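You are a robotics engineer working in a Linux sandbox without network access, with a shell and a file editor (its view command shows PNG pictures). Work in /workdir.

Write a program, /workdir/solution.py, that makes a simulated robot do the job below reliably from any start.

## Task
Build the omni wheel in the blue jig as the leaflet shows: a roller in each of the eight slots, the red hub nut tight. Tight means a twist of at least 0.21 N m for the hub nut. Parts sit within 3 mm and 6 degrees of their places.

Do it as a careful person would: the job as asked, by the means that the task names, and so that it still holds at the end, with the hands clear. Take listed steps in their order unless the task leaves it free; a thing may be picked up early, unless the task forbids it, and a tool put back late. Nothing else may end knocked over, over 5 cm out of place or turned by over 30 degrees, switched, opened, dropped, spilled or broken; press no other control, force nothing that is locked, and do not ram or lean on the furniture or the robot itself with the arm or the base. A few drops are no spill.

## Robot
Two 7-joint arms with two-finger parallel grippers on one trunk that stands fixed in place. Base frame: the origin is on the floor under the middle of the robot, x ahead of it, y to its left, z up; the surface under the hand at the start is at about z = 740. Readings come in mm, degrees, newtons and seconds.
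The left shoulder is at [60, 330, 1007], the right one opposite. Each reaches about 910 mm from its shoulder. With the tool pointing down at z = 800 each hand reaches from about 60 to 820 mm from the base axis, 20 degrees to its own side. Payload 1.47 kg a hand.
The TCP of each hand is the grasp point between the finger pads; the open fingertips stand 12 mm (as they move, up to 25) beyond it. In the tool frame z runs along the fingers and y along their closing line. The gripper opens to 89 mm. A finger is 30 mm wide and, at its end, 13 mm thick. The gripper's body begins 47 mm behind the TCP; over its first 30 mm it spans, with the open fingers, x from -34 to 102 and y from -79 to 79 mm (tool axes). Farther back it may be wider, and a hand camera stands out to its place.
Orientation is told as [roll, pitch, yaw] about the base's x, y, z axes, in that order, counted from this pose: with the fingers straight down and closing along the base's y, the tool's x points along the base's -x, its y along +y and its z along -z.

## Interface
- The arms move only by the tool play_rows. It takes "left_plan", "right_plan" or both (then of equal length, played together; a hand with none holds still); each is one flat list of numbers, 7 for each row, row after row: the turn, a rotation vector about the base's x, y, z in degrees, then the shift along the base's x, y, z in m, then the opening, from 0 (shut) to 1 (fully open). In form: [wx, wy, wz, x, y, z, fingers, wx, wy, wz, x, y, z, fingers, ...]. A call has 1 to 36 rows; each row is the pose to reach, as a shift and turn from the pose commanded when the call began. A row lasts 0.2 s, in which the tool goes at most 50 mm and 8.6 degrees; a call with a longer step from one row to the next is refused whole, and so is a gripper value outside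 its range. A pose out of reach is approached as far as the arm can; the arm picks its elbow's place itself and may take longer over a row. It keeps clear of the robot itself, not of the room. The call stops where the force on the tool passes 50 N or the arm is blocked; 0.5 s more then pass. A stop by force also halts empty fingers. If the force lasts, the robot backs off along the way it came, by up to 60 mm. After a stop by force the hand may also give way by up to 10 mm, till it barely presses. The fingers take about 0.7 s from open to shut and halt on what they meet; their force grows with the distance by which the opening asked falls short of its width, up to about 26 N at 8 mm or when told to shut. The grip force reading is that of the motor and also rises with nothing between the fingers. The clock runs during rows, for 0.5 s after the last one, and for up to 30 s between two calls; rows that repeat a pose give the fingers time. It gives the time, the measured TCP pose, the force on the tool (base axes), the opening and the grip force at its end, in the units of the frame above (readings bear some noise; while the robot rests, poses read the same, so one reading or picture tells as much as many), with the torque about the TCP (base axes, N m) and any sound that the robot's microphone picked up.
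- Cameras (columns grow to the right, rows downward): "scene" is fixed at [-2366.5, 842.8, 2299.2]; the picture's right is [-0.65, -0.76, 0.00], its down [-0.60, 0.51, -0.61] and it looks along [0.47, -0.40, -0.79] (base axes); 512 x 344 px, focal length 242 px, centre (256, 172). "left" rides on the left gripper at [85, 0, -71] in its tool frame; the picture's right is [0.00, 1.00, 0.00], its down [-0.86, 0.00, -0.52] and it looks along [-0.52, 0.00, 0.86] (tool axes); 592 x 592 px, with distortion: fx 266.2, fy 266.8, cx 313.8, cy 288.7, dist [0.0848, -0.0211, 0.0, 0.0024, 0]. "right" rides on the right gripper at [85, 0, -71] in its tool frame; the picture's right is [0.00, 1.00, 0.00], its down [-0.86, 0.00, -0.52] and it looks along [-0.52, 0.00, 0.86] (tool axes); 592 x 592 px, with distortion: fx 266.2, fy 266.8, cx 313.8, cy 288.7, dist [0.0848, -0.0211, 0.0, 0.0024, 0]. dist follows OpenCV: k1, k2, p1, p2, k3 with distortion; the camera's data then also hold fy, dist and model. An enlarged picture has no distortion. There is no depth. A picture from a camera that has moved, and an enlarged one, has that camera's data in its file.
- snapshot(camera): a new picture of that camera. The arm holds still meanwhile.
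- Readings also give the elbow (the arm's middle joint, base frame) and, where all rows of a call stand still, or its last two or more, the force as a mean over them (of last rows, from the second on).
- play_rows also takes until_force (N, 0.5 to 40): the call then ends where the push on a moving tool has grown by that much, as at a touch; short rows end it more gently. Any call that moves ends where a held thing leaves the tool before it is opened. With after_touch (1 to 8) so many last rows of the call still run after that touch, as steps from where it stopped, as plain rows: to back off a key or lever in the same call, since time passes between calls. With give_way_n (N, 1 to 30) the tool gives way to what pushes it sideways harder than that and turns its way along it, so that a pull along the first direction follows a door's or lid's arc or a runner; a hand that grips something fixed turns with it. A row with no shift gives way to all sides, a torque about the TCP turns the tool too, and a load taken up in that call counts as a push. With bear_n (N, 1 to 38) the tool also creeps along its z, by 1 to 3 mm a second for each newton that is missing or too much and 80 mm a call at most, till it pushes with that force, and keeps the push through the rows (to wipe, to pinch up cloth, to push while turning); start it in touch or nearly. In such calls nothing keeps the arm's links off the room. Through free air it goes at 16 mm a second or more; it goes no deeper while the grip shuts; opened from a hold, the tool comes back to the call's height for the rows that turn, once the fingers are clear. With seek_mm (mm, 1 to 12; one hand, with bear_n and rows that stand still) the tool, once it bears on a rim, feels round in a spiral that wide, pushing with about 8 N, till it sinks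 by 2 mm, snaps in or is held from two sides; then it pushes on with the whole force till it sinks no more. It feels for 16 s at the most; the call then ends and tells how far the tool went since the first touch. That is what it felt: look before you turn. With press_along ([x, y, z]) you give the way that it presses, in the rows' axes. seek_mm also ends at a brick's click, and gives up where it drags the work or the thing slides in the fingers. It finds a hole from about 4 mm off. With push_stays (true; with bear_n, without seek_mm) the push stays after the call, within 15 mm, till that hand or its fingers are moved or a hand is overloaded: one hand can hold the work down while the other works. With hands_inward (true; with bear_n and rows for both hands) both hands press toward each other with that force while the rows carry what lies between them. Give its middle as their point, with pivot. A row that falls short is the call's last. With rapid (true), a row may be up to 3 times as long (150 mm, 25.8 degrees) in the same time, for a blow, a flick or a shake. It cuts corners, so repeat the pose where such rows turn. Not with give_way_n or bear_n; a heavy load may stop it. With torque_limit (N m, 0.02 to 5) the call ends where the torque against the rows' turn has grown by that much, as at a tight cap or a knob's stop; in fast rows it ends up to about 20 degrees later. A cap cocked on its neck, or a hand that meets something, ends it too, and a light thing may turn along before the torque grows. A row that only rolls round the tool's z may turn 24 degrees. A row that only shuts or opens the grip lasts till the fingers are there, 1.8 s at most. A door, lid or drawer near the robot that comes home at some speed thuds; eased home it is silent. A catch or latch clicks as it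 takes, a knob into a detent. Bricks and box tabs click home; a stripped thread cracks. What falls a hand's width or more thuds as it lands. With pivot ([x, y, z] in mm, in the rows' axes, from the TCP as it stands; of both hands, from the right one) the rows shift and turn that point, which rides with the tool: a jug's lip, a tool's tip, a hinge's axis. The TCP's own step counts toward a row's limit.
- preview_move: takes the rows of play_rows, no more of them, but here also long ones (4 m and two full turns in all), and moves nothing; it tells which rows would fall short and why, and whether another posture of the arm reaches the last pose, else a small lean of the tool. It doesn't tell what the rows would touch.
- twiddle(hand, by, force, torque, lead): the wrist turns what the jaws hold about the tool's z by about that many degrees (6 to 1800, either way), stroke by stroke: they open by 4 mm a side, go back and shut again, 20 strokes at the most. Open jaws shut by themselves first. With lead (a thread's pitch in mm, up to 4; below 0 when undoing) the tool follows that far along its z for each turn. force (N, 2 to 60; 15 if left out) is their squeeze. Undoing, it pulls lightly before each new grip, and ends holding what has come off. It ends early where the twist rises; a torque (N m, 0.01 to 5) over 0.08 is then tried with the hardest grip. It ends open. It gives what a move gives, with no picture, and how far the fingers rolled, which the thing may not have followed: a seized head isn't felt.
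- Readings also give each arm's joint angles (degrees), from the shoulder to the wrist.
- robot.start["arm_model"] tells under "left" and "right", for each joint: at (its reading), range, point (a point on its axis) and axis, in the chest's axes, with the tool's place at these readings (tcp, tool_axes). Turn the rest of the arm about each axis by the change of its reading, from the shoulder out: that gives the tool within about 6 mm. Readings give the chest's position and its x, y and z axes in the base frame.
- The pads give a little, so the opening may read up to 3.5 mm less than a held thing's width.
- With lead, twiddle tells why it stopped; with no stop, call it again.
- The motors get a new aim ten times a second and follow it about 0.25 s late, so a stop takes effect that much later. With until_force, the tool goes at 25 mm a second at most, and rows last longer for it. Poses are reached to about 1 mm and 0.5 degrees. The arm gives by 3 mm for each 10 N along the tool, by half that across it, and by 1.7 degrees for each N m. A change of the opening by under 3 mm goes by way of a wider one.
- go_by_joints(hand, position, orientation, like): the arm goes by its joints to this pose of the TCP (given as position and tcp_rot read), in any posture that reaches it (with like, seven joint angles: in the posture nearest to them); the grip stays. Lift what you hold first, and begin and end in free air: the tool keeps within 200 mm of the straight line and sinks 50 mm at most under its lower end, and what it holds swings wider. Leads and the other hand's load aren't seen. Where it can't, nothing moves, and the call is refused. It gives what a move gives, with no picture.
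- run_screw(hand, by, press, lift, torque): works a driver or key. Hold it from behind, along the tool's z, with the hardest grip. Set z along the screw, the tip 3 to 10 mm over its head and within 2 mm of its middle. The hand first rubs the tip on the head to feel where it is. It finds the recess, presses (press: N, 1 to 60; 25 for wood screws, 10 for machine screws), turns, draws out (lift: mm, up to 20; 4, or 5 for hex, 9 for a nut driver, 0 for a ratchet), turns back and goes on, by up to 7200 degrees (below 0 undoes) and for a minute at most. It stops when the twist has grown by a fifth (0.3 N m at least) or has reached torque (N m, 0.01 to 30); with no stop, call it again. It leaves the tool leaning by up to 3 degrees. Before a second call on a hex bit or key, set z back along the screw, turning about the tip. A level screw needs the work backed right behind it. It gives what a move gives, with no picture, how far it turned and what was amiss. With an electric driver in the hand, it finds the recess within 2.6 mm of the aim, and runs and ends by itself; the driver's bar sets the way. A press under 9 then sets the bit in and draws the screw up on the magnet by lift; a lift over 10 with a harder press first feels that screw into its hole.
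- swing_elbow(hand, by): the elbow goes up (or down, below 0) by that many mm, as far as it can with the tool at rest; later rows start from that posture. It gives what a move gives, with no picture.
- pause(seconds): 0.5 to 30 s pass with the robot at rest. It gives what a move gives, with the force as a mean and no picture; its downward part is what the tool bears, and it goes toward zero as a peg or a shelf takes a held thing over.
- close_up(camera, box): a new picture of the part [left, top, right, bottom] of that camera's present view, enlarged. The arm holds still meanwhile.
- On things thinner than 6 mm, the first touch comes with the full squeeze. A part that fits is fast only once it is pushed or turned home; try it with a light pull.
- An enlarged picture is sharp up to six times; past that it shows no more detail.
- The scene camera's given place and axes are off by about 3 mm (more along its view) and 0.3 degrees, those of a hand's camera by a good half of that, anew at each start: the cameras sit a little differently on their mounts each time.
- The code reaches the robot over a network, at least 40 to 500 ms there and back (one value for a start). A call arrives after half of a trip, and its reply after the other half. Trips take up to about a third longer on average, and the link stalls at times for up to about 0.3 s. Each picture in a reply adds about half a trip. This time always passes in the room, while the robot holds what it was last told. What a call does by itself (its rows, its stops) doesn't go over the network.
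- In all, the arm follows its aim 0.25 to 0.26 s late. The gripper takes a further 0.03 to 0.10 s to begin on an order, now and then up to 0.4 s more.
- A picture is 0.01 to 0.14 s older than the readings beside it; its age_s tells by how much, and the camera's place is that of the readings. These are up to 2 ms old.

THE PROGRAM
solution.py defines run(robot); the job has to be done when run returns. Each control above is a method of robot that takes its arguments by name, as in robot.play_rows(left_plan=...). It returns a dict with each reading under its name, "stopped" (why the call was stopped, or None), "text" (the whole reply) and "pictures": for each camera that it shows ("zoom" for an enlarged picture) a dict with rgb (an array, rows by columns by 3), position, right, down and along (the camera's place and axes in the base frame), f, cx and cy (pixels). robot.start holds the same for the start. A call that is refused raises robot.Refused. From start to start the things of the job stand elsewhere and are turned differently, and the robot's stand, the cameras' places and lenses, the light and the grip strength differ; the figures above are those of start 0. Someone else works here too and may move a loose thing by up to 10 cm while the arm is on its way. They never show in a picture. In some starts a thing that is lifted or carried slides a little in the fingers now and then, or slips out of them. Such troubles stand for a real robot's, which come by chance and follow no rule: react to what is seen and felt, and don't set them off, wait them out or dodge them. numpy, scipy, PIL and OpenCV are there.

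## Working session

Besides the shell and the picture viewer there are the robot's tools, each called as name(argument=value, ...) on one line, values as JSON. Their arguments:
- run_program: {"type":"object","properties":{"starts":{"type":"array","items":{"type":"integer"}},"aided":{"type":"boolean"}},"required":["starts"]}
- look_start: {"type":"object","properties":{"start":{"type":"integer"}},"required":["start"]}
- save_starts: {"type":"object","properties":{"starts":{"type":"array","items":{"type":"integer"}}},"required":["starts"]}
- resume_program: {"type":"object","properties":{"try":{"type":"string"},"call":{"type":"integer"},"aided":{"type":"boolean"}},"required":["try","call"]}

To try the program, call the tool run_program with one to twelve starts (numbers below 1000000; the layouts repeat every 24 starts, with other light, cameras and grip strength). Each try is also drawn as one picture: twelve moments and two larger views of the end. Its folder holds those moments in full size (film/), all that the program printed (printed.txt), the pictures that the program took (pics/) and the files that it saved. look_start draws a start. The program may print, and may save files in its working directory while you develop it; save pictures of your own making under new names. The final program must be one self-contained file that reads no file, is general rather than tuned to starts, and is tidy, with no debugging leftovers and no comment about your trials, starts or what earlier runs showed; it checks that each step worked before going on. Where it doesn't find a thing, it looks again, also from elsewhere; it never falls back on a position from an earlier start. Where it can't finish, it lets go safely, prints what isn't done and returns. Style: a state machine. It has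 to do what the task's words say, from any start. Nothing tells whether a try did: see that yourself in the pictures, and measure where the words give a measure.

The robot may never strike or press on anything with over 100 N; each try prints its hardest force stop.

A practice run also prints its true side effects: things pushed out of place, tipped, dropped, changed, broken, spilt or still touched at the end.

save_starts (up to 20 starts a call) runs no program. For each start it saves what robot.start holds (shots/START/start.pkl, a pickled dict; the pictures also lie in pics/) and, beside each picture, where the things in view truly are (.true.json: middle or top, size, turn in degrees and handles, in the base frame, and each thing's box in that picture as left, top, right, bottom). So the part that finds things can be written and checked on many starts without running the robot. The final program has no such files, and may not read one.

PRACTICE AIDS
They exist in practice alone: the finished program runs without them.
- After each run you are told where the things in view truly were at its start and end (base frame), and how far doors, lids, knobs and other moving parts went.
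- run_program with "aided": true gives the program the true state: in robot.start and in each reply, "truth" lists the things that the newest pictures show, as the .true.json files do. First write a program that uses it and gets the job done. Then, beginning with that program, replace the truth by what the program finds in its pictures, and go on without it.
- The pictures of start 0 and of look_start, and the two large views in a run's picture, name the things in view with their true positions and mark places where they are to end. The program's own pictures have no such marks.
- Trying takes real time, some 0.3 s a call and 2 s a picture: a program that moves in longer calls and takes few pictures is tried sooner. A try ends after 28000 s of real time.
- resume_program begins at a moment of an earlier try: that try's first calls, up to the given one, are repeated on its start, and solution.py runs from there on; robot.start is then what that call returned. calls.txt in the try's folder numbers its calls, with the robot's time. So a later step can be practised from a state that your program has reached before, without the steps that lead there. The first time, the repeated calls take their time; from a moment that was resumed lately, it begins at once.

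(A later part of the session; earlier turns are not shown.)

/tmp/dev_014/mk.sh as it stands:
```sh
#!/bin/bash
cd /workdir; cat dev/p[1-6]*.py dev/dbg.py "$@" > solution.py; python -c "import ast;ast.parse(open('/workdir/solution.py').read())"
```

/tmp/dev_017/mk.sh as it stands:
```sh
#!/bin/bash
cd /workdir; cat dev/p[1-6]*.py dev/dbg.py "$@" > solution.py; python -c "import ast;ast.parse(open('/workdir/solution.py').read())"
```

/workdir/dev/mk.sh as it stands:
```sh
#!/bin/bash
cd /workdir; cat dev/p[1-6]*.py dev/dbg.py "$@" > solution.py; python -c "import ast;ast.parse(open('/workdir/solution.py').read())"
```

```bash
cd /workdir; cat dev/p1_geometry.py dev/p2_vision.py
```

```text
"""Builds the omni wheel in its jig: lower plate, eight rollers, upper plate, hub nut.

Lengths are in mm and angles in degrees. A pose is [x, y, z, roll, pitch, yaw] in the base
frame. A hand's own frame equals the base frame when its fingers point straight down: the
camera then sits towards -x and the fingers close along y.
"""
import collections
import copy
import enum
import functools
import itertools
import typing

import cv2
import numpy as np
from scipy.ndimage import gaussian_filter1d, maximum_filter, maximum_filter1d, uniform_filter1d
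from scipy.spatial.transform import Rotation

TABLE = 740.0

JIG_TOP, JIG_HALF, POCKET_HALF, BOARD_TOP, BOARD_HALF = 34.0, 19.0, 12.54, 8.0, 62.0
PLATE_R, SLOT_HALF, SLOT_ROOT = 49.85, 6.0, 26.85
AXLE_R, AXLE_DROP, NOTCH_HALF, NOTCH_END = 42.0, 2.0, 2.44, 11.3
FOOT, LOWER_TOP, STUD_TOP = 11.3, 23.0, 52.0
UPPER_TOP, HUB_TOP, HUB_R, HUB_BORE = 6.0, 16.0, 15.5, 8.3
NUT_TOP, NUT_R, NUT_BORE, COLLAR_TOP, COLLAR_R, COLLAR_BORE = 13.0, 15.4, 6.4, 3.0, 10.0, 7.15
TYRE_RING, TYRE_TUBE, DRUM_R, DRUM_HALF, PIN_R, PIN_HALF = 10.85, 3.0, 10.9, 5.0, 1.6, 10.5
RACK_HALF, RACK_SIDE, RACK_BASE = 92.0, 26.0, 5.0
RAIL_IN, RAIL_OUT, RAIL_TOP, RACK_AXLE = 6.1, 11.8, 22.8, 21.0
RACK_SEATS = (-66.0, -22.0, 22.0, 66.0)
LEAFLET_HALF, LEAFLET_DEPTH, LEAFLET_TOP = 210.0, 193.0, 265.0


# ---------------------------------------------------------------- poses

def pose(x=0.0, y=0.0, z=0.0, roll=0.0, pitch=0.0, yaw=0.0):
    return np.array([x, y, z, roll, pitch, yaw], float)


def axes_of(p):
    """The rotation matrix of a pose."""
    a = np.radians(p[3:6])
    (cr, cp, cy), (sr, sp, sy) = np.cos(a), np.sin(a)
    return np.array([[cy * cp, cy * sp * sr - sy * cr, cy * sp * cr + sy * sr],
                     [sy * cp, sy * sp * sr + cy * cr, sy * sp * cr - cy * sr],
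                     [-sp, cp * sr, cp * cr]])


def pose_of(position, axes):
    angles = [np.arctan2(axes[2, 1], axes[2, 2]), -np.arcsin(np.clip(axes[2, 0], -1, 1)),
              np.arctan2(axes[1, 0], axes[0, 0])]
    return np.r_[position, np.degrees(angles)]


def to_base(p, points):
    return np.asarray(points, float) @ axes_of(p).T + p[:3]


def to_local(p, points):
    return (np.asarray(points, float) - p[:3]) @ axes_of(p)


def compose(a, b):
    return pose_of(to_base(a, b[:3]), axes_of(a) @ axes_of(b))


def inverse(p):
    return pose_of(to_local(p, np.zeros(3)), axes_of(p).T)


def raised(p, height):
    return p + pose(z=height)


def wrap(angle, period=360.0):
    return (angle + period / 2) % period - period / 2


def heading(angle):
    return np.array([np.cos(np.radians(angle)), np.sin(np.radians(angle)), 0.0])


def unit(vectors):
    return vectors / np.maximum(np.linalg.norm(vectors, axis=-1, keepdims=True), 1e-9)


def apart(a, b):
    """The distance of two places, seen from above."""
    return float(np.hypot(a[0] - b[0], a[1] - b[1]))


def tilt_of(p):
    return float(np.degrees(np.arccos(np.clip(axes_of(p)[2, 2], -1, 1))))


def turned(p, yaws):
    return [p + pose(yaw=yaw) for yaw in yaws]


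def tipped_to(direction):
    """The least rotation that brings the vertical into a direction."""
    turn = np.cross([0, 0, 1], direction)
    return Rotation.from_rotvec(unit(turn) * np.arctan2(np.linalg.norm(turn), direction[2])).as_matrix()


def directions(most, step):
    """Directions that lie about a step apart, up to an angle from the vertical."""
    return [axes_of(pose(pitch=tilt, yaw=yaw))[:, 2] for tilt in np.arange(0.0, most + 1, step)
            for yaw in np.linspace(0, 360, 1 + int(360 * np.sin(np.radians(tilt)) / step), endpoint=False)]


def lattice(*spans):
    return np.array(list(itertools.product(*spans)), float)


# ---------------------------------------------------------------- shapes of the parts

def line(a, b, step=1.5, margin=0.8):
    """Edge samples, as rows of point and tangent, along a straight edge."""
    a, b = np.array(a, float), np.array(b, float)
    length = np.linalg.norm(b - a)
    count = max(2, int((length - 2 * margin) / step) + 1)
    along = np.linspace(margin, length - margin, count)[:, None]
    return np.c_[a + along * unit(b - a), np.tile(unit(b - a), (count, 1))]


def arc(radius, z, count, start=0.0, end=360.0):
    t = np.radians(start + (np.arange(count) + 0.5) / count * (end - start))
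    return np.c_[radius * np.cos(t), radius * np.sin(t), np.full(count, z),
                 -np.sin(t), np.cos(t), np.zeros(count)]


def repeated(edges, count):
    edges = np.vstack(edges)
    turns = [axes_of(pose(yaw=360.0 * k / count)).T for k in range(count)]
    return np.vstack([np.c_[edges[:, :3] @ t, edges[:, 3:] @ t] for t in turns])


def in_drum(points, radius, low, high):
    return ((np.hypot(points[..., 0], points[..., 1]) < radius - 0.3)
            & (points[..., 2] > low + 0.3) & (points[..., 2] < high - 0.3))


def in_box(points, low, high):
    return np.all((points > np.add(low, 0.3)) & (points < np.subtract(high, 0.3)), axis=-1)


def in_spokes(points, low, high):
    radius = np.hypot(points[..., 0], points[..., 1])
    angle = wrap(np.arctan2(points[..., 1], points[..., 0]), np.pi / 4)
    in_slot = ((np.abs(radius * np.sin(angle)) < SLOT_HALF + 0.3)
               & (radius * np.cos(angle) > SLOT_ROOT - 0.3))
    return in_drum(points, PLATE_R, low, high) & ~in_slot


def spoke_edges(z, notched=False, step=2.5):
    mouth = np.sqrt(PLATE_R ** 2 - SLOT_HALF ** 2)
    gap = np.degrees(np.arcsin(SLOT_HALF / PLATE_R)) + 1
    edges = [arc(PLATE_R, z, int(25 / step), gap, 45 - gap),
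             line([SLOT_ROOT, -SLOT_HALF, z], [SLOT_ROOT, SLOT_HALF, z], step)]
    near, far = AXLE_R - NOTCH_HALF, AXLE_R + NOTCH_HALF
    side = [(SLOT_ROOT, SLOT_HALF), (mouth, SLOT_HALF)]
    if notched:
        side[1:1] = [(near, SLOT_HALF), (near, NOTCH_END), (far, NOTCH_END), (far, SLOT_HALF)]
    for sign in (1, -1):
        edges += [line([a[0], sign * a[1], z], [b[0], sign * b[1], z], step, 1.0)
                  for a, b in zip(side, side[1:])]
    return repeated(edges, 8)


class Shape:
    """What a camera can see of a thing: its edges, and its body, which hides other edges.

    The origin of an upright thing is the middle of its underside; top is the height of its main
    face. It looks the same after a turn by its period. The fingers meet it at grip_width, with
    their tips at grip_height; after a fall, at rim_width or face_width. It may rest on any of its
    rims, which are given by their radius and their place along its axis.
    """
    name = ""
    radius, top, height, period = 50.0, 0.0, 0.0, 360.0
    grip_width, grip_height, rim_width, face_width = 0.0, 0.0, 0.0, 0.0
    rims = ((0.0, 0.0),)

    def edges(self, eye):
        raise NotImplementedError

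    def contains(self, points):
        raise NotImplementedError

    def axis(self, p):
        return axes_of(p)[:, 2]

    def bottom(self, p):
        """The height of its lowest point."""
        x, y, z = self.axis(p)
        return p[2] + min(along * z - radius * np.hypot(x, y) for radius, along in self.rims)

    def attitudes(self):
        """The ways in which it may lie after a fall, as rotation matrices."""
        return [tipped_to(up) @ axes_of(pose(yaw=yaw))
                for up in directions(45.0, 9.0) for yaw in np.arange(0.0, self.period, 5.0)]

    def body(self):
        across = np.linspace(-self.radius, self.radius, 20)
        points = lattice(across, across, np.arange(-14.0, self.height, 2.0) + 1)
        return points[self.contains(points)]


class Jig(Shape):
    name = "jig"
    radius, top, height, period = 27.0, JIG_TOP, JIG_TOP, 90.0

    def edges(self, eye):
        return repeated([line([h, -h, JIG_TOP], [h, h, JIG_TOP], margin=2.0)
                         for h in (JIG_HALF, POCKET_HALF)], 4)

    def contains(self, points):
        return (in_box(points, [-JIG_HALF, -JIG_HALF, 0], [JIG_HALF, JIG_HALF, JIG_TOP])
                | in_box(points, [-BOARD_HALF, -BOARD_HALF, 0], [BOARD_HALF, BOARD_HALF, BOARD_TOP]))


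class LowerPlate(Shape):
    name = "lower plate"
    radius, top, height, period = PLATE_R, LOWER_TOP, STUD_TOP, 45.0
    grip_width, grip_height = 16.0, LOWER_TOP + 3.0
    rims = ((PLATE_R, FOOT), (16.0, 0.0))

    def edges(self, eye):
        return np.vstack([spoke_edges(LOWER_TOP, notched=True), spoke_edges(FOOT, step=5.0)])

    def contains(self, points):
        return (in_spokes(points, FOOT, LOWER_TOP) | in_drum(points, 9.0, FOOT, LOWER_TOP + 15)
                | in_drum(points, 7.0, FOOT, STUD_TOP + 1) | in_drum(points, 12.0, 0, FOOT + 1))


class UpperPlate(Shape):
    name = "upper plate"
    radius, top, height, period = PLATE_R, UPPER_TOP, HUB_TOP, 45.0
    grip_width, grip_height = 32.0, UPPER_TOP + 2.2
    rims = ((PLATE_R, 0.0),)

    def edges(self, eye):
        return np.vstack([spoke_edges(UPPER_TOP), spoke_edges(0.0, step=5.0),
                          arc(HUB_R, HUB_TOP, 40), arc(HUB_BORE, HUB_TOP, 32)])

    def contains(self, points):
        return in_spokes(points, 0, UPPER_TOP) | in_drum(points, HUB_R, 0, HUB_TOP)


class Nut(Shape):
    name = "hub nut"
    radius, top, height, period = NUT_R + 1, NUT_TOP, NUT_TOP, 30.0
    grip_width, grip_height, rim_width, face_width = 31.5, 2.8, 31.5, NUT_TOP
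    rims = ((COLLAR_R, 0.0), (NUT_R + 0.4, COLLAR_TOP), (NUT_R + 0.4, NUT_TOP))

    def edges(self, eye):
        t = np.radians(np.arange(0, 360, 3.0))
        r = NUT_R + 0.55 * np.cos(12 * t)
        rim = np.c_[r * np.cos(t), r * np.sin(t), np.zeros(len(t))]
        rim = np.c_[rim, unit(np.roll(rim, -1, 0) - np.roll(rim, 1, 0))]
        x, y = (NUT_R + 0.3) * unit(eye[:2])
        sides = [line([-sign * y, sign * x, COLLAR_TOP], [-sign * y, sign * x, NUT_TOP]) for sign in (1, -1)]
        if eye[2] > NUT_TOP / 2:
            faces = [rim + pose(z=NUT_TOP), rim[::2] + pose(z=COLLAR_TOP), arc(NUT_BORE, NUT_TOP, 40)]
        else:
            faces = [rim + pose(z=COLLAR_TOP), rim[::2] + pose(z=NUT_TOP), arc(COLLAR_BORE, 0.0, 40)]
        return np.vstack([*faces, *sides, arc(COLLAR_R, 0.0, 50)])

    def contains(self, points):
        bore = np.hypot(points[..., 0], points[..., 1]) < COLLAR_BORE + 0.3
        return (in_drum(points, NUT_R - 0.5, COLLAR_TOP, NUT_TOP) | in_drum(points, COLLAR_R, 0, NUT_TOP)) & ~bore

    def attitudes(self):
        return [tipped_to(up) @ axes_of(pose(roll=roll, yaw=yaw))
                for up in directions(90.0, 15.0) for roll in (0.0, 180.0) for yaw in (0.0, 15.0)]


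class Roller(Shape):
    """The origin is its middle, and the axle runs along y."""
    name = "roller"
    radius = height = TYRE_RING + TYRE_TUBE
    period = 180.0
    grip_width, rim_width, face_width = 2 * DRUM_HALF, 2 * radius, 2 * DRUM_HALF
    rims = ((radius, 0.0), (13.0, 2.1), (13.0, -2.1), (PIN_R, PIN_HALF), (PIN_R, -PIN_HALF))

    def axis(self, p):
        return axes_of(p)[:, 1]

    def edges(self, eye):
        t = np.radians(np.arange(0, 360, 6.0))
        out = np.c_[np.cos(t), np.zeros(len(t)), np.sin(t)]
        along = np.c_[-np.sin(t), np.zeros(len(t)), np.cos(t)]
        edges = [self.tyre_outline(eye)]
        for sign in (1, -1):
            edges.append(np.c_[out * DRUM_R + [0, sign * (TYRE_TUBE - 0.05), 0], along])
            edges.append(np.c_[out * (DRUM_R - 0.6) + [0, sign * DRUM_HALF, 0], along][::2])
        return np.vstack(edges)

    @staticmethod
    def tyre_outline(eye):
        """Where sight lines graze the tyre, found as the extreme of its tube's spheres."""
        sight = unit(np.asarray(eye, float))
        u = unit(np.cross(sight, [0.01, 1, 0.02]))
        t = np.radians(np.arange(0, 360, 4.0))[:, None]
        normal = np.cos(t) * u + np.sin(t) * np.cross(sight, u)
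        tangent = np.cross(sight, normal)
        points = np.zeros_like(normal)
        for _ in range(3):
            grazing = np.cross(tangent, unit(eye - points))
            grazing *= np.sign(np.sum(grazing * normal, axis=1, keepdims=True))
            points = TYRE_RING * unit(grazing * [1, 0, 1]) + TYRE_TUBE * unit(grazing)
        return np.c_[points, tangent][np.hypot(points[:, 0], points[:, 2]) > DRUM_R + 0.5]

    def contains(self, points):
        radius, side = np.hypot(points[..., 0], points[..., 2]), np.abs(points[..., 1])
        return ((np.hypot(radius - TYRE_RING, side) < TYRE_TUBE - 0.3)
                | ((radius < DRUM_R - 0.7) & (side < DRUM_HALF - 0.3))
                | ((radius < PIN_R - 0.3) & (side < PIN_HALF)))

    def attitudes(self):
        return [axes_of(roller_along(np.zeros(3), axle)) for axle in directions(90.0, 10.0)]


class Rack(Shape):
    """The rails run along x."""
    name = "rack"
    radius, top, height, period = RACK_HALF, RAIL_TOP, RAIL_TOP, 180.0

    def edges(self, eye):
        ends = [-RACK_HALF] + [s + d for s in RACK_SEATS for d in (-2.6, 2.6)] + [RACK_HALF]
        edges = [line([-RACK_HALF, RACK_SIDE, RACK_BASE], [RACK_HALF, RACK_SIDE, RACK_BASE], 4.0),
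                 line([RACK_HALF, -RACK_SIDE, RACK_BASE], [RACK_HALF, RACK_SIDE, RACK_BASE], 2.0),
                 line([-RACK_HALF, RACK_SIDE, 0], [RACK_HALF, RACK_SIDE, 0], 8.0)]
        edges += [line([x, RAIL_IN, RAIL_TOP], [x, RAIL_OUT, RAIL_TOP]) for x in ends]
        edges += [line([a, y, RAIL_TOP], [b, y, RAIL_TOP], 3.0)
                  for a, b in zip(ends[::2], ends[1::2]) for y in (RAIL_IN, RAIL_OUT)]
        return repeated(edges, 2)

    def contains(self, points):
        folded = np.abs(points) * [1, 1, 0] + points * [0, 0, 1]
        notch = (np.abs(wrap(points[..., 0] - RACK_SEATS[0], 44.0)) < 2.9) & (points[..., 2] > RACK_AXLE - 2)
        return (in_box(folded, [-1, -1, 0], [RACK_HALF, RACK_SIDE, RACK_BASE])
                | (in_box(folded, [-1, RAIL_IN, 0], [RACK_HALF, RAIL_OUT, RAIL_TOP]) & ~notch))


def finger_length(width):
    """How far the fingertips stand beyond the TCP; the fingers swing on 55 mm links."""
    return np.sqrt(55.0 ** 2 - ((width - 18.0) / 2) ** 2) - 29.7


class Fingers(Shape):
    """A hand as far as it stands in its own camera's way."""

    def __init__(self, width):
        self.width = width

    def contains(self, points):
        folded = np.abs(points) * [0, 1, 0] + points * [1, 0, 1]
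        inner, tip = self.width / 2 - 0.5, -finger_length(self.width) - 1.5
        return (in_box(folded, [-17, inner, tip], [17, inner + 16, 50])
                | in_box(folded, [-17, inner, tip + 36], [17, inner + 36, 70])
                | in_box(folded, [-36, -1, 44], [36, 56, 90]))


@functools.cache
def finger_points(width):
    """Points that fill both fingers at an opening, in the hand's frame."""
    tip, across = -finger_length(width), np.linspace(-15, 15, 11)
    one = np.vstack([lattice(across, width / 2 + np.linspace(0, 13, 5), tip + np.arange(0, 40, 6)),
                     lattice(across[::2], width / 2 + np.array([22, 29, 36]), [tip + 36])])
    return np.vstack([one, one * [1, -1, 1]])


BODY_POINTS = np.vstack([lattice(np.linspace(-34, 34, 5), np.linspace(-53, 53, 7), [47]),
                         lattice([-34, 34], [-53, 53], [120, 200]), lattice([-8, 8], [-89, -70, 70, 89], [44, 92]),
                         lattice([58], [-17, 17], [80, 125]), lattice([-55, -75, -95], [-15, 15], [64]),
                         lattice([-113], [-15, 15], [88])])

JIG, LOWER, UPPER, NUT, ROLLER, RACK = Jig(), LowerPlate(), UpperPlate(), Nut(), Roller(), Rack()


def roller_along(middle, axle):
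    """The pose of a roller whose axle runs in a direction; its roll is the axle's slope."""
    x, y, z = axle if axle[2] >= 0 else -axle
    return pose(*middle[:3], roll=np.degrees(np.arctan2(z, np.hypot(x, y))), yaw=np.degrees(np.arctan2(-x, y)))


def rack_seat(rack, index):
    return compose(rack, pose(x=RACK_SEATS[index], z=RACK_AXLE))


def wheel_seat(lower, slot):
    """The pose of a roller that rests in a slot; its x points away from the hub."""
    return compose(lower, pose(*(AXLE_R * heading(45.0 * slot))[:2], LOWER_TOP - AXLE_DROP, yaw=45.0 * slot))


# ---------------------------------------------------------------- measuring in pictures

class View:
    """A picture with its camera's place, corrected by the error of the camera's mount."""

    def __init__(self, picture, eye, axes, mount, blockers):
        self.rgb = np.asarray(picture["rgb"], np.float32)
        u, _, vt = np.linalg.svd(axes)
        self.given_axes, self.given_eye = u @ vt, eye
        self.focal = np.array([picture["f"], picture.get("fy", picture["f"])])
        self.centre = np.array([picture["cx"], picture["cy"]]) - 0.5
        self.distortion = picture.get("dist")
        self.blockers = list(blockers)
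        self.set_mount(mount)

    def set_mount(self, mount):
        self.eye = self.given_eye + self.given_axes @ mount[:3]
        self.axes = self.given_axes @ axes_of(mount)

    def project(self, points):
        local = (np.asarray(points, float) - self.eye) @ self.axes
        depth = np.maximum(local[..., 2], 1e-3)
        x, y = np.clip(local[..., 0] / depth, -9, 9), np.clip(local[..., 1] / depth, -9, 9)
        if self.distortion is not None:
            k1, k2, p1, p2, k3 = self.distortion
            r2 = np.minimum(x * x + y * y, 3.0)
            gain = 1 + r2 * (k1 + r2 * (k2 + r2 * k3))
            x, y = (x * gain + 2 * p1 * x * y + p2 * (r2 + 2 * x * x),
                    y * gain + p1 * (r2 + 2 * y * y) + 2 * p2 * x * y)
        return np.stack([x, y], -1) * self.focal + self.centre

    def pixels_per_mm(self, point):
        return self.focal[0] / max((point[:3] - self.eye) @ self.axes[:, 2], 1.0)

    def in_frame(self, pixels, margin=3):
        size = np.array(self.rgb.shape[1::-1])
        return np.all((pixels > margin) & (pixels < size - 1 - margin), axis=-1)

    def sees(self, points, blockers=()):
        """Which points are in the picture with no body between them and the camera."""
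        offsets = self.eye - points
        lengths = np.linalg.norm(offsets, axis=1)[:, None]
        steps = np.c_[np.tile(np.arange(0.7, 45, 0.7), (len(points), 1)),
                      np.maximum(lengths - np.arange(40, 150, 2.0), 0.7)]
        samples = points[:, None] + steps[..., None] * (offsets / lengths)[:, None]
        free = self.in_frame(self.project(points))
        for shape, p in self.blockers + list(blockers):
            free[free] = ~shape.contains(to_local(p, samples[free])).any(axis=1)
        return free

    def colours(self, points):
        return sample(self.rgb, self.project(points))


def sample(image, pixels):
    grid = np.asarray(pixels, np.float32)
    rows = grid.reshape(-1, grid.shape[-2], 2)
    values = cv2.remap(image, rows[..., 0], rows[..., 1], cv2.INTER_LINEAR, borderMode=cv2.BORDER_REPLICATE)
    return values.reshape(grid.shape[:-1] + image.shape[2:])


def visible_edges(view, shape, p, blockers=()):
    edges = shape.edges(to_local(p, view.eye))
    return edges[view.sees(to_base(p, edges[:, :3]), [(shape, p)] + list(blockers))]


def edge_pixels(view, edges, p):
    """Where edge samples fall in the picture, and the directions across them there."""
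    pixels = view.project(to_base(p, edges[:, :3]))
    along = unit(view.project(to_base(p, edges[:, :3] + 0.2 * edges[:, 3:])) - pixels)
    return pixels, along[:, ::-1] * [1, -1]


def trace_edges(view, edges, p, reach):
    """Finds the strongest colour step near each edge sample; reach is in mm."""
    pixels, across = edge_pixels(view, edges, p)
    reach = max(1.5, reach * view.pixels_per_mm(p))
    steps = np.arange(-np.ceil(reach) - 2, np.ceil(reach) + 2.1, 0.5)
    grid = pixels[:, None] + steps[None, :, None] * across[:, None]
    along = (across[:, ::-1] * [-1, 1])[:, None]
    profile = np.mean([sample(view.rgb, grid + k * along) for k in (-1.5, 0, 1.5)], axis=0)
    slope = np.linalg.norm(gaussian_filter1d(profile, 1.6, axis=1, order=1), axis=2)
    slope /= gaussian_filter1d(profile.mean(axis=2), 3.0, axis=1) + 25
    peaks = (slope >= np.roll(slope, 1, 1)) & (slope >= np.roll(slope, -1, 1)) & (np.abs(steps) <= reach)
    merit = peaks * np.sqrt(slope) * np.exp(-(steps / reach) ** 2)
    rows, best = np.arange(len(edges)), np.clip(merit.argmax(axis=1), 1, len(steps) - 2)
    before, peak, after = (slope[rows, best + k] for k in (-1, 0, 1))
    shift = steps[best] + 0.25 * np.clip((before - after) / np.minimum(before - 2 * peak + after, -1e-9), -1, 1)
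    weight = np.clip(peak / 0.02 - 0.4, 0, 1) * (merit.max(axis=1) > 0)
    return pixels + shift[:, None] * across, across, weight


def edge_misses(view, edges, p, traced):
    """The distances, in mm, of edge samples from the colour steps traced for them."""
    pixels, across, _ = traced
    gaps = view.project(to_base(p, edges[:, :3])) - pixels
    return np.sum(gaps * across, axis=1) / view.pixels_per_mm(p)


def solve(misses, weights, values, prior, spread, scale):
    """Robust least squares: small misses, with the values held near the prior by its spread."""
    spread = np.maximum(spread, 1e-4)
    for _ in range(4):
        miss = misses(values)
        slopes = np.array([(misses(values + 0.01 * e) - miss) / 0.01 for e in np.eye(len(values))]).T
        weight = weights / (1 + (miss / scale) ** 2) / 0.4 ** 2
        values = values - np.linalg.solve((slopes.T * weight) @ slopes + np.diag(spread ** -2.0),
                                          (slopes.T * weight) @ miss + (values - prior) / spread ** 2)
    return values


def fit(view, shape, guess, spread, blockers=(), reaches=(1.6, 1.0, 0.6)):
    """Fits a shape's edges to the picture. Returns its pose and the share of edges that match.

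    The spread tells how far the guess may be off: along the base's axes and round the shape's own.
    """
    def changed(change):
        return pose_of(guess[:3] + change[:3], axes_of(guess) @ axes_of(change))

    change, spread = np.zeros(6), np.multiply(spread, [1, 1, 1, 1, shape is not ROLLER, 1])
    for reach in reaches:
        edges = visible_edges(view, shape, changed(change), blockers)
        if len(edges) < 12:
            return changed(change), 0.0
        traced = trace_edges(view, edges, changed(change), reach)
        change = solve(lambda c: edge_misses(view, edges, changed(c), traced), traced[2], change, 0.0, spread, reach / 3)
    found = changed(change)
    near = np.abs(edge_misses(view, edges, found, traced)) < max(0.25, 0.6 / view.pixels_per_mm(found))
    return found, float(np.mean(near * traced[2]))


def search(view, shape, guesses, shifts, blockers=(), blur=0.5):
    """The pose, among all guesses moved by all shifts, with the best edges."""
    sigma = max(0.7, blur * view.pixels_per_mm(guesses[0]))
    smooth = cv2.GaussianBlur(view.rgb, (0, 0), sigma)
    smooth = np.log(smooth + 25)
    gx, gy = np.gradient(smooth, axis=1), np.gradient(smooth, axis=0)
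    tensor = np.dstack([(gx * gx).sum(2), (gx * gy).sum(2), (gy * gy).sum(2)]) * np.float32(sigma ** 2)
    best, best_score = guesses[0], -1.0
    for p in guesses:
        edges = visible_edges(view, shape, p, blockers)
        if len(edges) < 12:
            continue
        edges = edges[::1 + len(edges) // 250]
        nx, ny = edge_pixels(view, edges, p)[1].T
        found = sample(tensor, view.project(to_base(p, edges[:, :3])[None] + shifts[:, None]))
        across = found[..., 0] * nx * nx + 2 * found[..., 1] * nx * ny + found[..., 2] * ny * ny
        strength = np.sqrt(np.maximum(2 * across - found[..., 0] - found[..., 2], 0))
        scores = np.mean(strength / (strength + 0.12), axis=1)
        if scores.max() > best_score:
            best, best_score = p + pose(*shifts[scores.argmax()]), scores.max()
    return best


def grid_of(reach, step, first=(1, 0, 0), second=(0, 1, 0)):
    """Shifts that cover a square in the plane of two directions."""
    t = np.arange(-round(reach / step), round(reach / step) + 1) * step
    return (t[:, None, None] * np.array(first, float) + t[None, :, None] * np.array(second, float)).reshape(-1, 3)


def edge_field(view, points, step):
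    """The edges seen on a grid of points, as vectors whose angle is twice that of the edge's normal."""
    pixels = view.project(points)
    smooth = cv2.GaussianBlur(view.rgb, (0, 0), max(0.5, 0.5 * step * view.pixels_per_mm(points.mean(axis=(0, 1)))))
    ga, gb = np.gradient(cv2.GaussianBlur(np.log(sample(smooth, pixels) + 25), (0, 0), 0.8), axis=(0, 1))
    field = np.dstack([(ga * ga - gb * gb).sum(2), 2 * (ga * gb).sum(2)]) * view.in_frame(pixels)[..., None]
    size = np.sqrt(np.linalg.norm(field, axis=2, keepdims=True)) + 1e-6
    return np.float32(field / size / (size + 0.05))


def edge_template(eye, shape, p, centre, across, step):
    """The edges of a thing, drawn like an edge field on a plane through a centre."""
    edges = shape.edges(to_local(p, eye))
    rays = unit(to_local(p, eye) - edges[:, :3])
    edges = edges[~shape.contains(edges[:, None, :3] + np.arange(1.0, 45, 1.5)[:, None] * rays[:, None]).any(axis=1)]
    rays = to_base(p, [edges[:, :3], edges[:, :3] + edges[:, 3:]]) - eye
    spots, ahead = rays @ across.T * ((centre - eye) @ (centre - eye) / (rays @ (centre - eye)))[..., None] / step
    a, b = unit(ahead - spots).T
    half = int(1.3 * shape.radius / step)
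    template = np.zeros((2 * half + 1, 2 * half + 1, 2), np.float32)
    np.add.at(template, tuple(np.clip(np.rint(spots).astype(int) + half, 0, 2 * half).T), np.c_[b * b - a * a, -2 * a * b])
    return template / len(edges)


def locate(view, shape, place, reach):
    """Looks near a sight line for a part that may lie in any way. Yields poses, the likeliest first."""
    step = 0.3 + shape.radius / 40
    sight = unit(place[:3] - view.eye)
    across = tipped_to(-sight)[:, :2].T
    near, far = (TABLE + np.array([85.0, 4.0]) - view.eye[2]) / sight[2]
    count = 2 + int(np.log(far / near) * shape.radius / step / 1.3)
    centres = view.eye + np.geomspace(near, far, count)[:, None] * sight
    shifts = grid_of(reach + 1.3 * shape.radius, step, *across)
    shifts = shifts.reshape(2 * [int(np.sqrt(len(shifts)))] + [3])
    fields = [edge_field(view, centre + shifts, step) for centre in centres]
    middle, found = np.array([0, 0, 0.75 * shape.top]), []
    for axes in shape.attitudes():
        p = pose_of(centres[-2] - axes @ middle, axes)
        template = edge_template(view.eye, shape, p, centres[-2], across, step)
        for centre, field in zip(centres, fields):
            _, score, _, (column, row) = cv2.minMaxLoc(cv2.matchTemplate(field, template, cv2.TM_CCORR))
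            found.append((score, centre + shifts[row + len(template) // 2, column + len(template) // 2], axes))
    for _, spot, axes in sorted(found, key=lambda f: -f[0])[:400]:
        axes = Rotation.from_rotvec(np.cross(sight, unit(spot - view.eye))).as_matrix() @ axes
        yield pose_of(spot - axes @ middle, axes)


def fit_mount(sightings, shape, guess, spread):
    """Fits a thing's pose and the error of the camera's mount to its poses as seen in several views."""
    data = []
    for view, p in sightings:
        edges = visible_edges(view, shape, p)
        data.append((view, edges, trace_edges(view, edges, p, 0.6)))

    def misses(values):
        for seen, _, _ in data:
            seen.set_mount(values[6:])
        return np.concatenate([edge_misses(seen, e, values[:6], traced) for seen, e, traced in data])

    weights = np.concatenate([traced[2] for _, _, traced in data])
    values = prior = np.r_[guess, np.zeros(6)]
    for scale in (5.0, 1.0, 0.3):
        values = solve(misses, weights, values, prior, np.r_[spread, 2.0, 2.0, 3.0, 0.25, 0.25, 0.25], scale)
    return values[:6], values[6:], float(np.mean(weights * (np.abs(misses(values)) < 0.4)))
```

```bash
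cd /workdir; cat dev/p3_find.py; dev/mk.sh
```

```text
# ---------------------------------------------------------------- finding things on the bench

class BenchMap:
    """A picture redrawn as seen from above, at a height over the table; rows run along x."""
    STEP = 2.0
    X, Y = np.arange(470.0, 1010.0, STEP), np.arange(-720.0, 720.0, STEP)
    GRID = np.stack(np.meshgrid(X, Y, [0.0], indexing="ij"), -1)[:, :, 0]

    def __init__(self, view, height):
        self.view, self.z = view, TABLE + height
        self.points = self.GRID + [0, 0, self.z]
        coarse = self.points[2::5, 2::5]
        seen = view.sees(coarse.reshape(-1, 3)).reshape(coarse.shape[:2]).astype(np.uint8)
        self.valid = cv2.resize(cv2.erode(seen, np.ones((2, 2))), self.points.shape[1::-1],
                                interpolation=cv2.INTER_NEAREST) > 0
        self.rgb = view.colours(self.points) + 4
        bench = self.rgb[self.valid & (self.points[..., 0] > 500) & (self.points[..., 0] < 860)]
        if len(bench) < 50:
            bench = self.rgb.reshape(-1, 3)
        brightness = bench.sum(axis=1)
        self.white = np.median(bench[brightness >= np.median(brightness)], axis=0)
        self.warm, _, self.light = tints(self.rgb, self.white)

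    @classmethod
    def cells(cls, points):
        """The rows and columns under points."""
        steps = np.rint((np.asarray(points)[..., :2] - [cls.X[0], cls.Y[0]]) / cls.STEP).astype(int)
        return np.clip(steps[..., 0], 0, len(cls.X) - 1), np.clip(steps[..., 1], 0, len(cls.Y) - 1)

    @classmethod
    def window(cls, centre, half):
        """The rows and columns round a place."""
        (top, bottom), (left, right) = cls.cells([centre[:2] - half, centre[:2] + half])
        return slice(top, bottom + 1), slice(left, right + 1)

    def place(self, row, column, height):
        """Where the sight line through a cell is at a height over the table."""
        sight = np.array([self.X[0] + row * self.STEP, self.Y[0] + column * self.STEP, self.z]) - self.view.eye
        return self.view.eye + sight * (TABLE + height - self.view.eye[2]) / sight[2]

    def on_table(self, row, column, height, yaw=0.0):
        return pose(*self.place(row, column, height)[:2], TABLE, yaw=yaw)

    def kernel_grid(self, half):
        t = np.arange(-int(half / self.STEP), int(half / self.STEP) + 1) * self.STEP
        return np.meshgrid(t, t, indexing="ij")

    def peaks(self, score, least, spacing):
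        """The cells with the highest scores, best first and well apart."""
        score = np.where(self.valid, score, 0).astype(np.float32)
        found = []
        while score.max() > least and len(found) < 30:
            row, column = np.unravel_index(score.argmax(), score.shape)
            found.append((row, column))
            cv2.circle(score, (int(column), int(row)), int(spacing / self.STEP), 0, -1)
        return found

    def blobs(self, mask, smallest, largest):
        mask = cv2.morphologyEx((mask & self.valid).astype(np.uint8), cv2.MORPH_CLOSE, np.ones((3, 3)))
        _, _, stats, centres = cv2.connectedComponentsWithStats(mask)
        return [centre[::-1] for area, centre in zip(stats[1:, 4] * self.STEP ** 2, centres[1:])
                if smallest < area < largest]

    def jigs(self):
        return [self.on_table(*cell, 24.0) for cell in self.blobs(self.warm < -0.5, 900, 4200)]

    def nuts(self):
        return [self.on_table(*cell, NUT_TOP / 2) for cell in self.blobs(is_red(self.rgb, self.white), 150, 1700)]

    def plates(self, shape):
        """Tan discs with something else around them."""
        radius = np.hypot(*self.kernel_grid(64))
        inside, around = radius < PLATE_R - 3, (radius > PLATE_R + 5) & (radius < PLATE_R + 14)
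        tan = (np.clip((self.warm - 0.12) / 0.15, 0, 1) * self.valid).astype(np.float32)
        score = cv2.filter2D(tan, -1, inside / inside.sum() - around / around.sum())
        return [self.on_table(*cell, shape.top - 4) for cell in self.peaks(score, 0.42, 70)]

    def racks(self):
        x, y = self.kernel_grid(112)
        wood = np.where(self.valid, np.clip((self.warm - 0.25) / 0.25, 0, 1), 0.4).astype(np.float32)
        yaws, scores = np.arange(-180.0, 0.0, 3.0), []
        for yaw in yaws:
            c, s, _ = heading(yaw)
            along, across = np.abs(c * x + s * y), np.abs(c * y - s * x)
            inside = (along < RACK_HALF) & (across < RACK_SIDE)
            around = (along < RACK_HALF + 14) & (across < RACK_SIDE + 12) & ~inside
            scores.append(cv2.filter2D(wood, -1, inside / inside.sum() - around / around.sum()))
        best = np.argmax(scores, axis=0)
        return [self.on_table(*cell, 8.0, yaws[best[cell]]) for cell in self.peaks(np.max(scores, axis=0), 0.42, 60)]

    def rollers(self):
        """Small dark patches without colour, as of a tyre."""
        dark = (self.light < 0.5) & (np.abs(self.warm) < 0.3) & self.valid
        _, patches, stats, _ = cv2.connectedComponentsWithStats(dark.astype(np.uint8))
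        dark &= (stats[:, 4] * self.STEP ** 2 < 1200)[patches]
        disc = np.hypot(*self.kernel_grid(16)) < 16
        score = cv2.filter2D(np.float32(dark), -1, disc / disc.sum())
        return [self.on_table(*cell, 12.0) for cell in self.peaks(score, 0.05, 28)]

    def candidates(self, shape):
        finders = {JIG: self.jigs, NUT: self.nuts, RACK: self.racks, ROLLER: self.rollers}
        return finders[shape]() if shape in finders else self.plates(shape)

    def thin_lines(self):
        """How much each cell looks like part of a dark line along y between pale grounds."""
        sides = np.minimum(np.roll(self.light, 3, 0), np.roll(self.light, -3, 0))
        pale = (np.abs(np.roll(self.warm, 3, 0)) < 0.25) & (np.abs(np.roll(self.warm, -3, 0)) < 0.4)
        return np.clip((sides / self.light - 1.03) / 0.12, 0, 1) * (pale & (sides > 0.45) & self.valid)

    def bare(self):
        """Which cells show nothing but the table."""
        steep = cv2.morphologyEx(self.light, cv2.MORPH_GRADIENT, np.ones((3, 3))) > 0.16 * self.light
        return self.valid & (np.abs(self.warm) < 0.2) & (self.light > 0.4) & ~steep


def tints(rgb, white):
    """Warmth, redness and lightness of colours, measured against the table's white."""
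    red, green, blue = np.moveaxis(np.log(rgb / white), -1, 0)
    return red - blue, red - green, rgb.sum(axis=-1) / white.sum()


def is_red(rgb, white):
    warm, red, _ = tints(rgb, white)
    return (red > 0.6) & (warm < 1.45 * red)


def red_only(view):
    """The same view with all that is not red painted out."""
    view = copy.copy(view)
    smooth = cv2.GaussianBlur(view.rgb, (0, 0), 1.0) + 2
    view.rgb = np.where(is_red(smooth, np.ones(3))[..., None], view.rgb, np.float32(160))
    return view


def find_leaflet(maps):
    """The pose of the leaflet's front foot, with x pointing into the card; None if unseen."""
    step, xs, ys = BenchMap.STEP, BenchMap.X, BenchMap.Y
    lines = maximum_filter1d(np.max([m.thin_lines() for m in maps], axis=0), 2, axis=0).astype(np.float32)
    found = []
    for yaw in np.arange(-35.0, 35.1, 0.5):
        slope = -np.tan(np.radians(yaw))
        rows, columns = np.meshgrid(np.arange(-150, len(xs) + 150), np.arange(len(ys)), indexing="ij")
        sheared = cv2.remap(lines, columns.astype(np.float32), (rows + slope * ys / step).astype(np.float32),
                            cv2.INTER_LINEAR)
        score = uniform_filter1d(sheared, int(2 * LEAFLET_HALF * heading(yaw)[0] / step), axis=1, mode="constant")
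        for row in np.nonzero(score.max(axis=1) > 0.35)[0]:
            y = ys[score[row] >= score[row].max() - 0.01].mean()
            found.append((score[row].max(), xs[0] + rows[row, 0] * step + slope * y, y, yaw))
    found = [f for f in found if f[1] > 720]
    if not found:
        return None
    best = max(found)
    _, x, y, yaw = min((f for f in found if f[0] > 0.8 * best[0] and abs(f[3] - best[3]) < 1), key=lambda f: f[1])
    return pose(x, y, TABLE, yaw=yaw)


def tyre_darkness(view, roller, white, blockers=()):
    """The share of a roller's visible tread that is as dark and grey as rubber."""
    t = np.radians(np.arange(0, 360, 8.0))
    out = np.c_[np.cos(t), np.zeros(len(t)), np.sin(t)]
    sight = unit(to_local(roller, view.eye))
    normals = unit(out + sight * [0, 1, 0])
    tread = to_base(roller, (TYRE_RING * out + TYRE_TUBE * normals)[normals @ sight > 0.25])
    tread = tread[view.sees(tread, blockers)] if len(tread) else tread
    if len(tread) < 3:
        return 0.0
    warm, _, light = tints(view.colours(tread) + 4, white)
    return float(np.mean((np.abs(warm) < 0.3) & (light < 0.62)))
```

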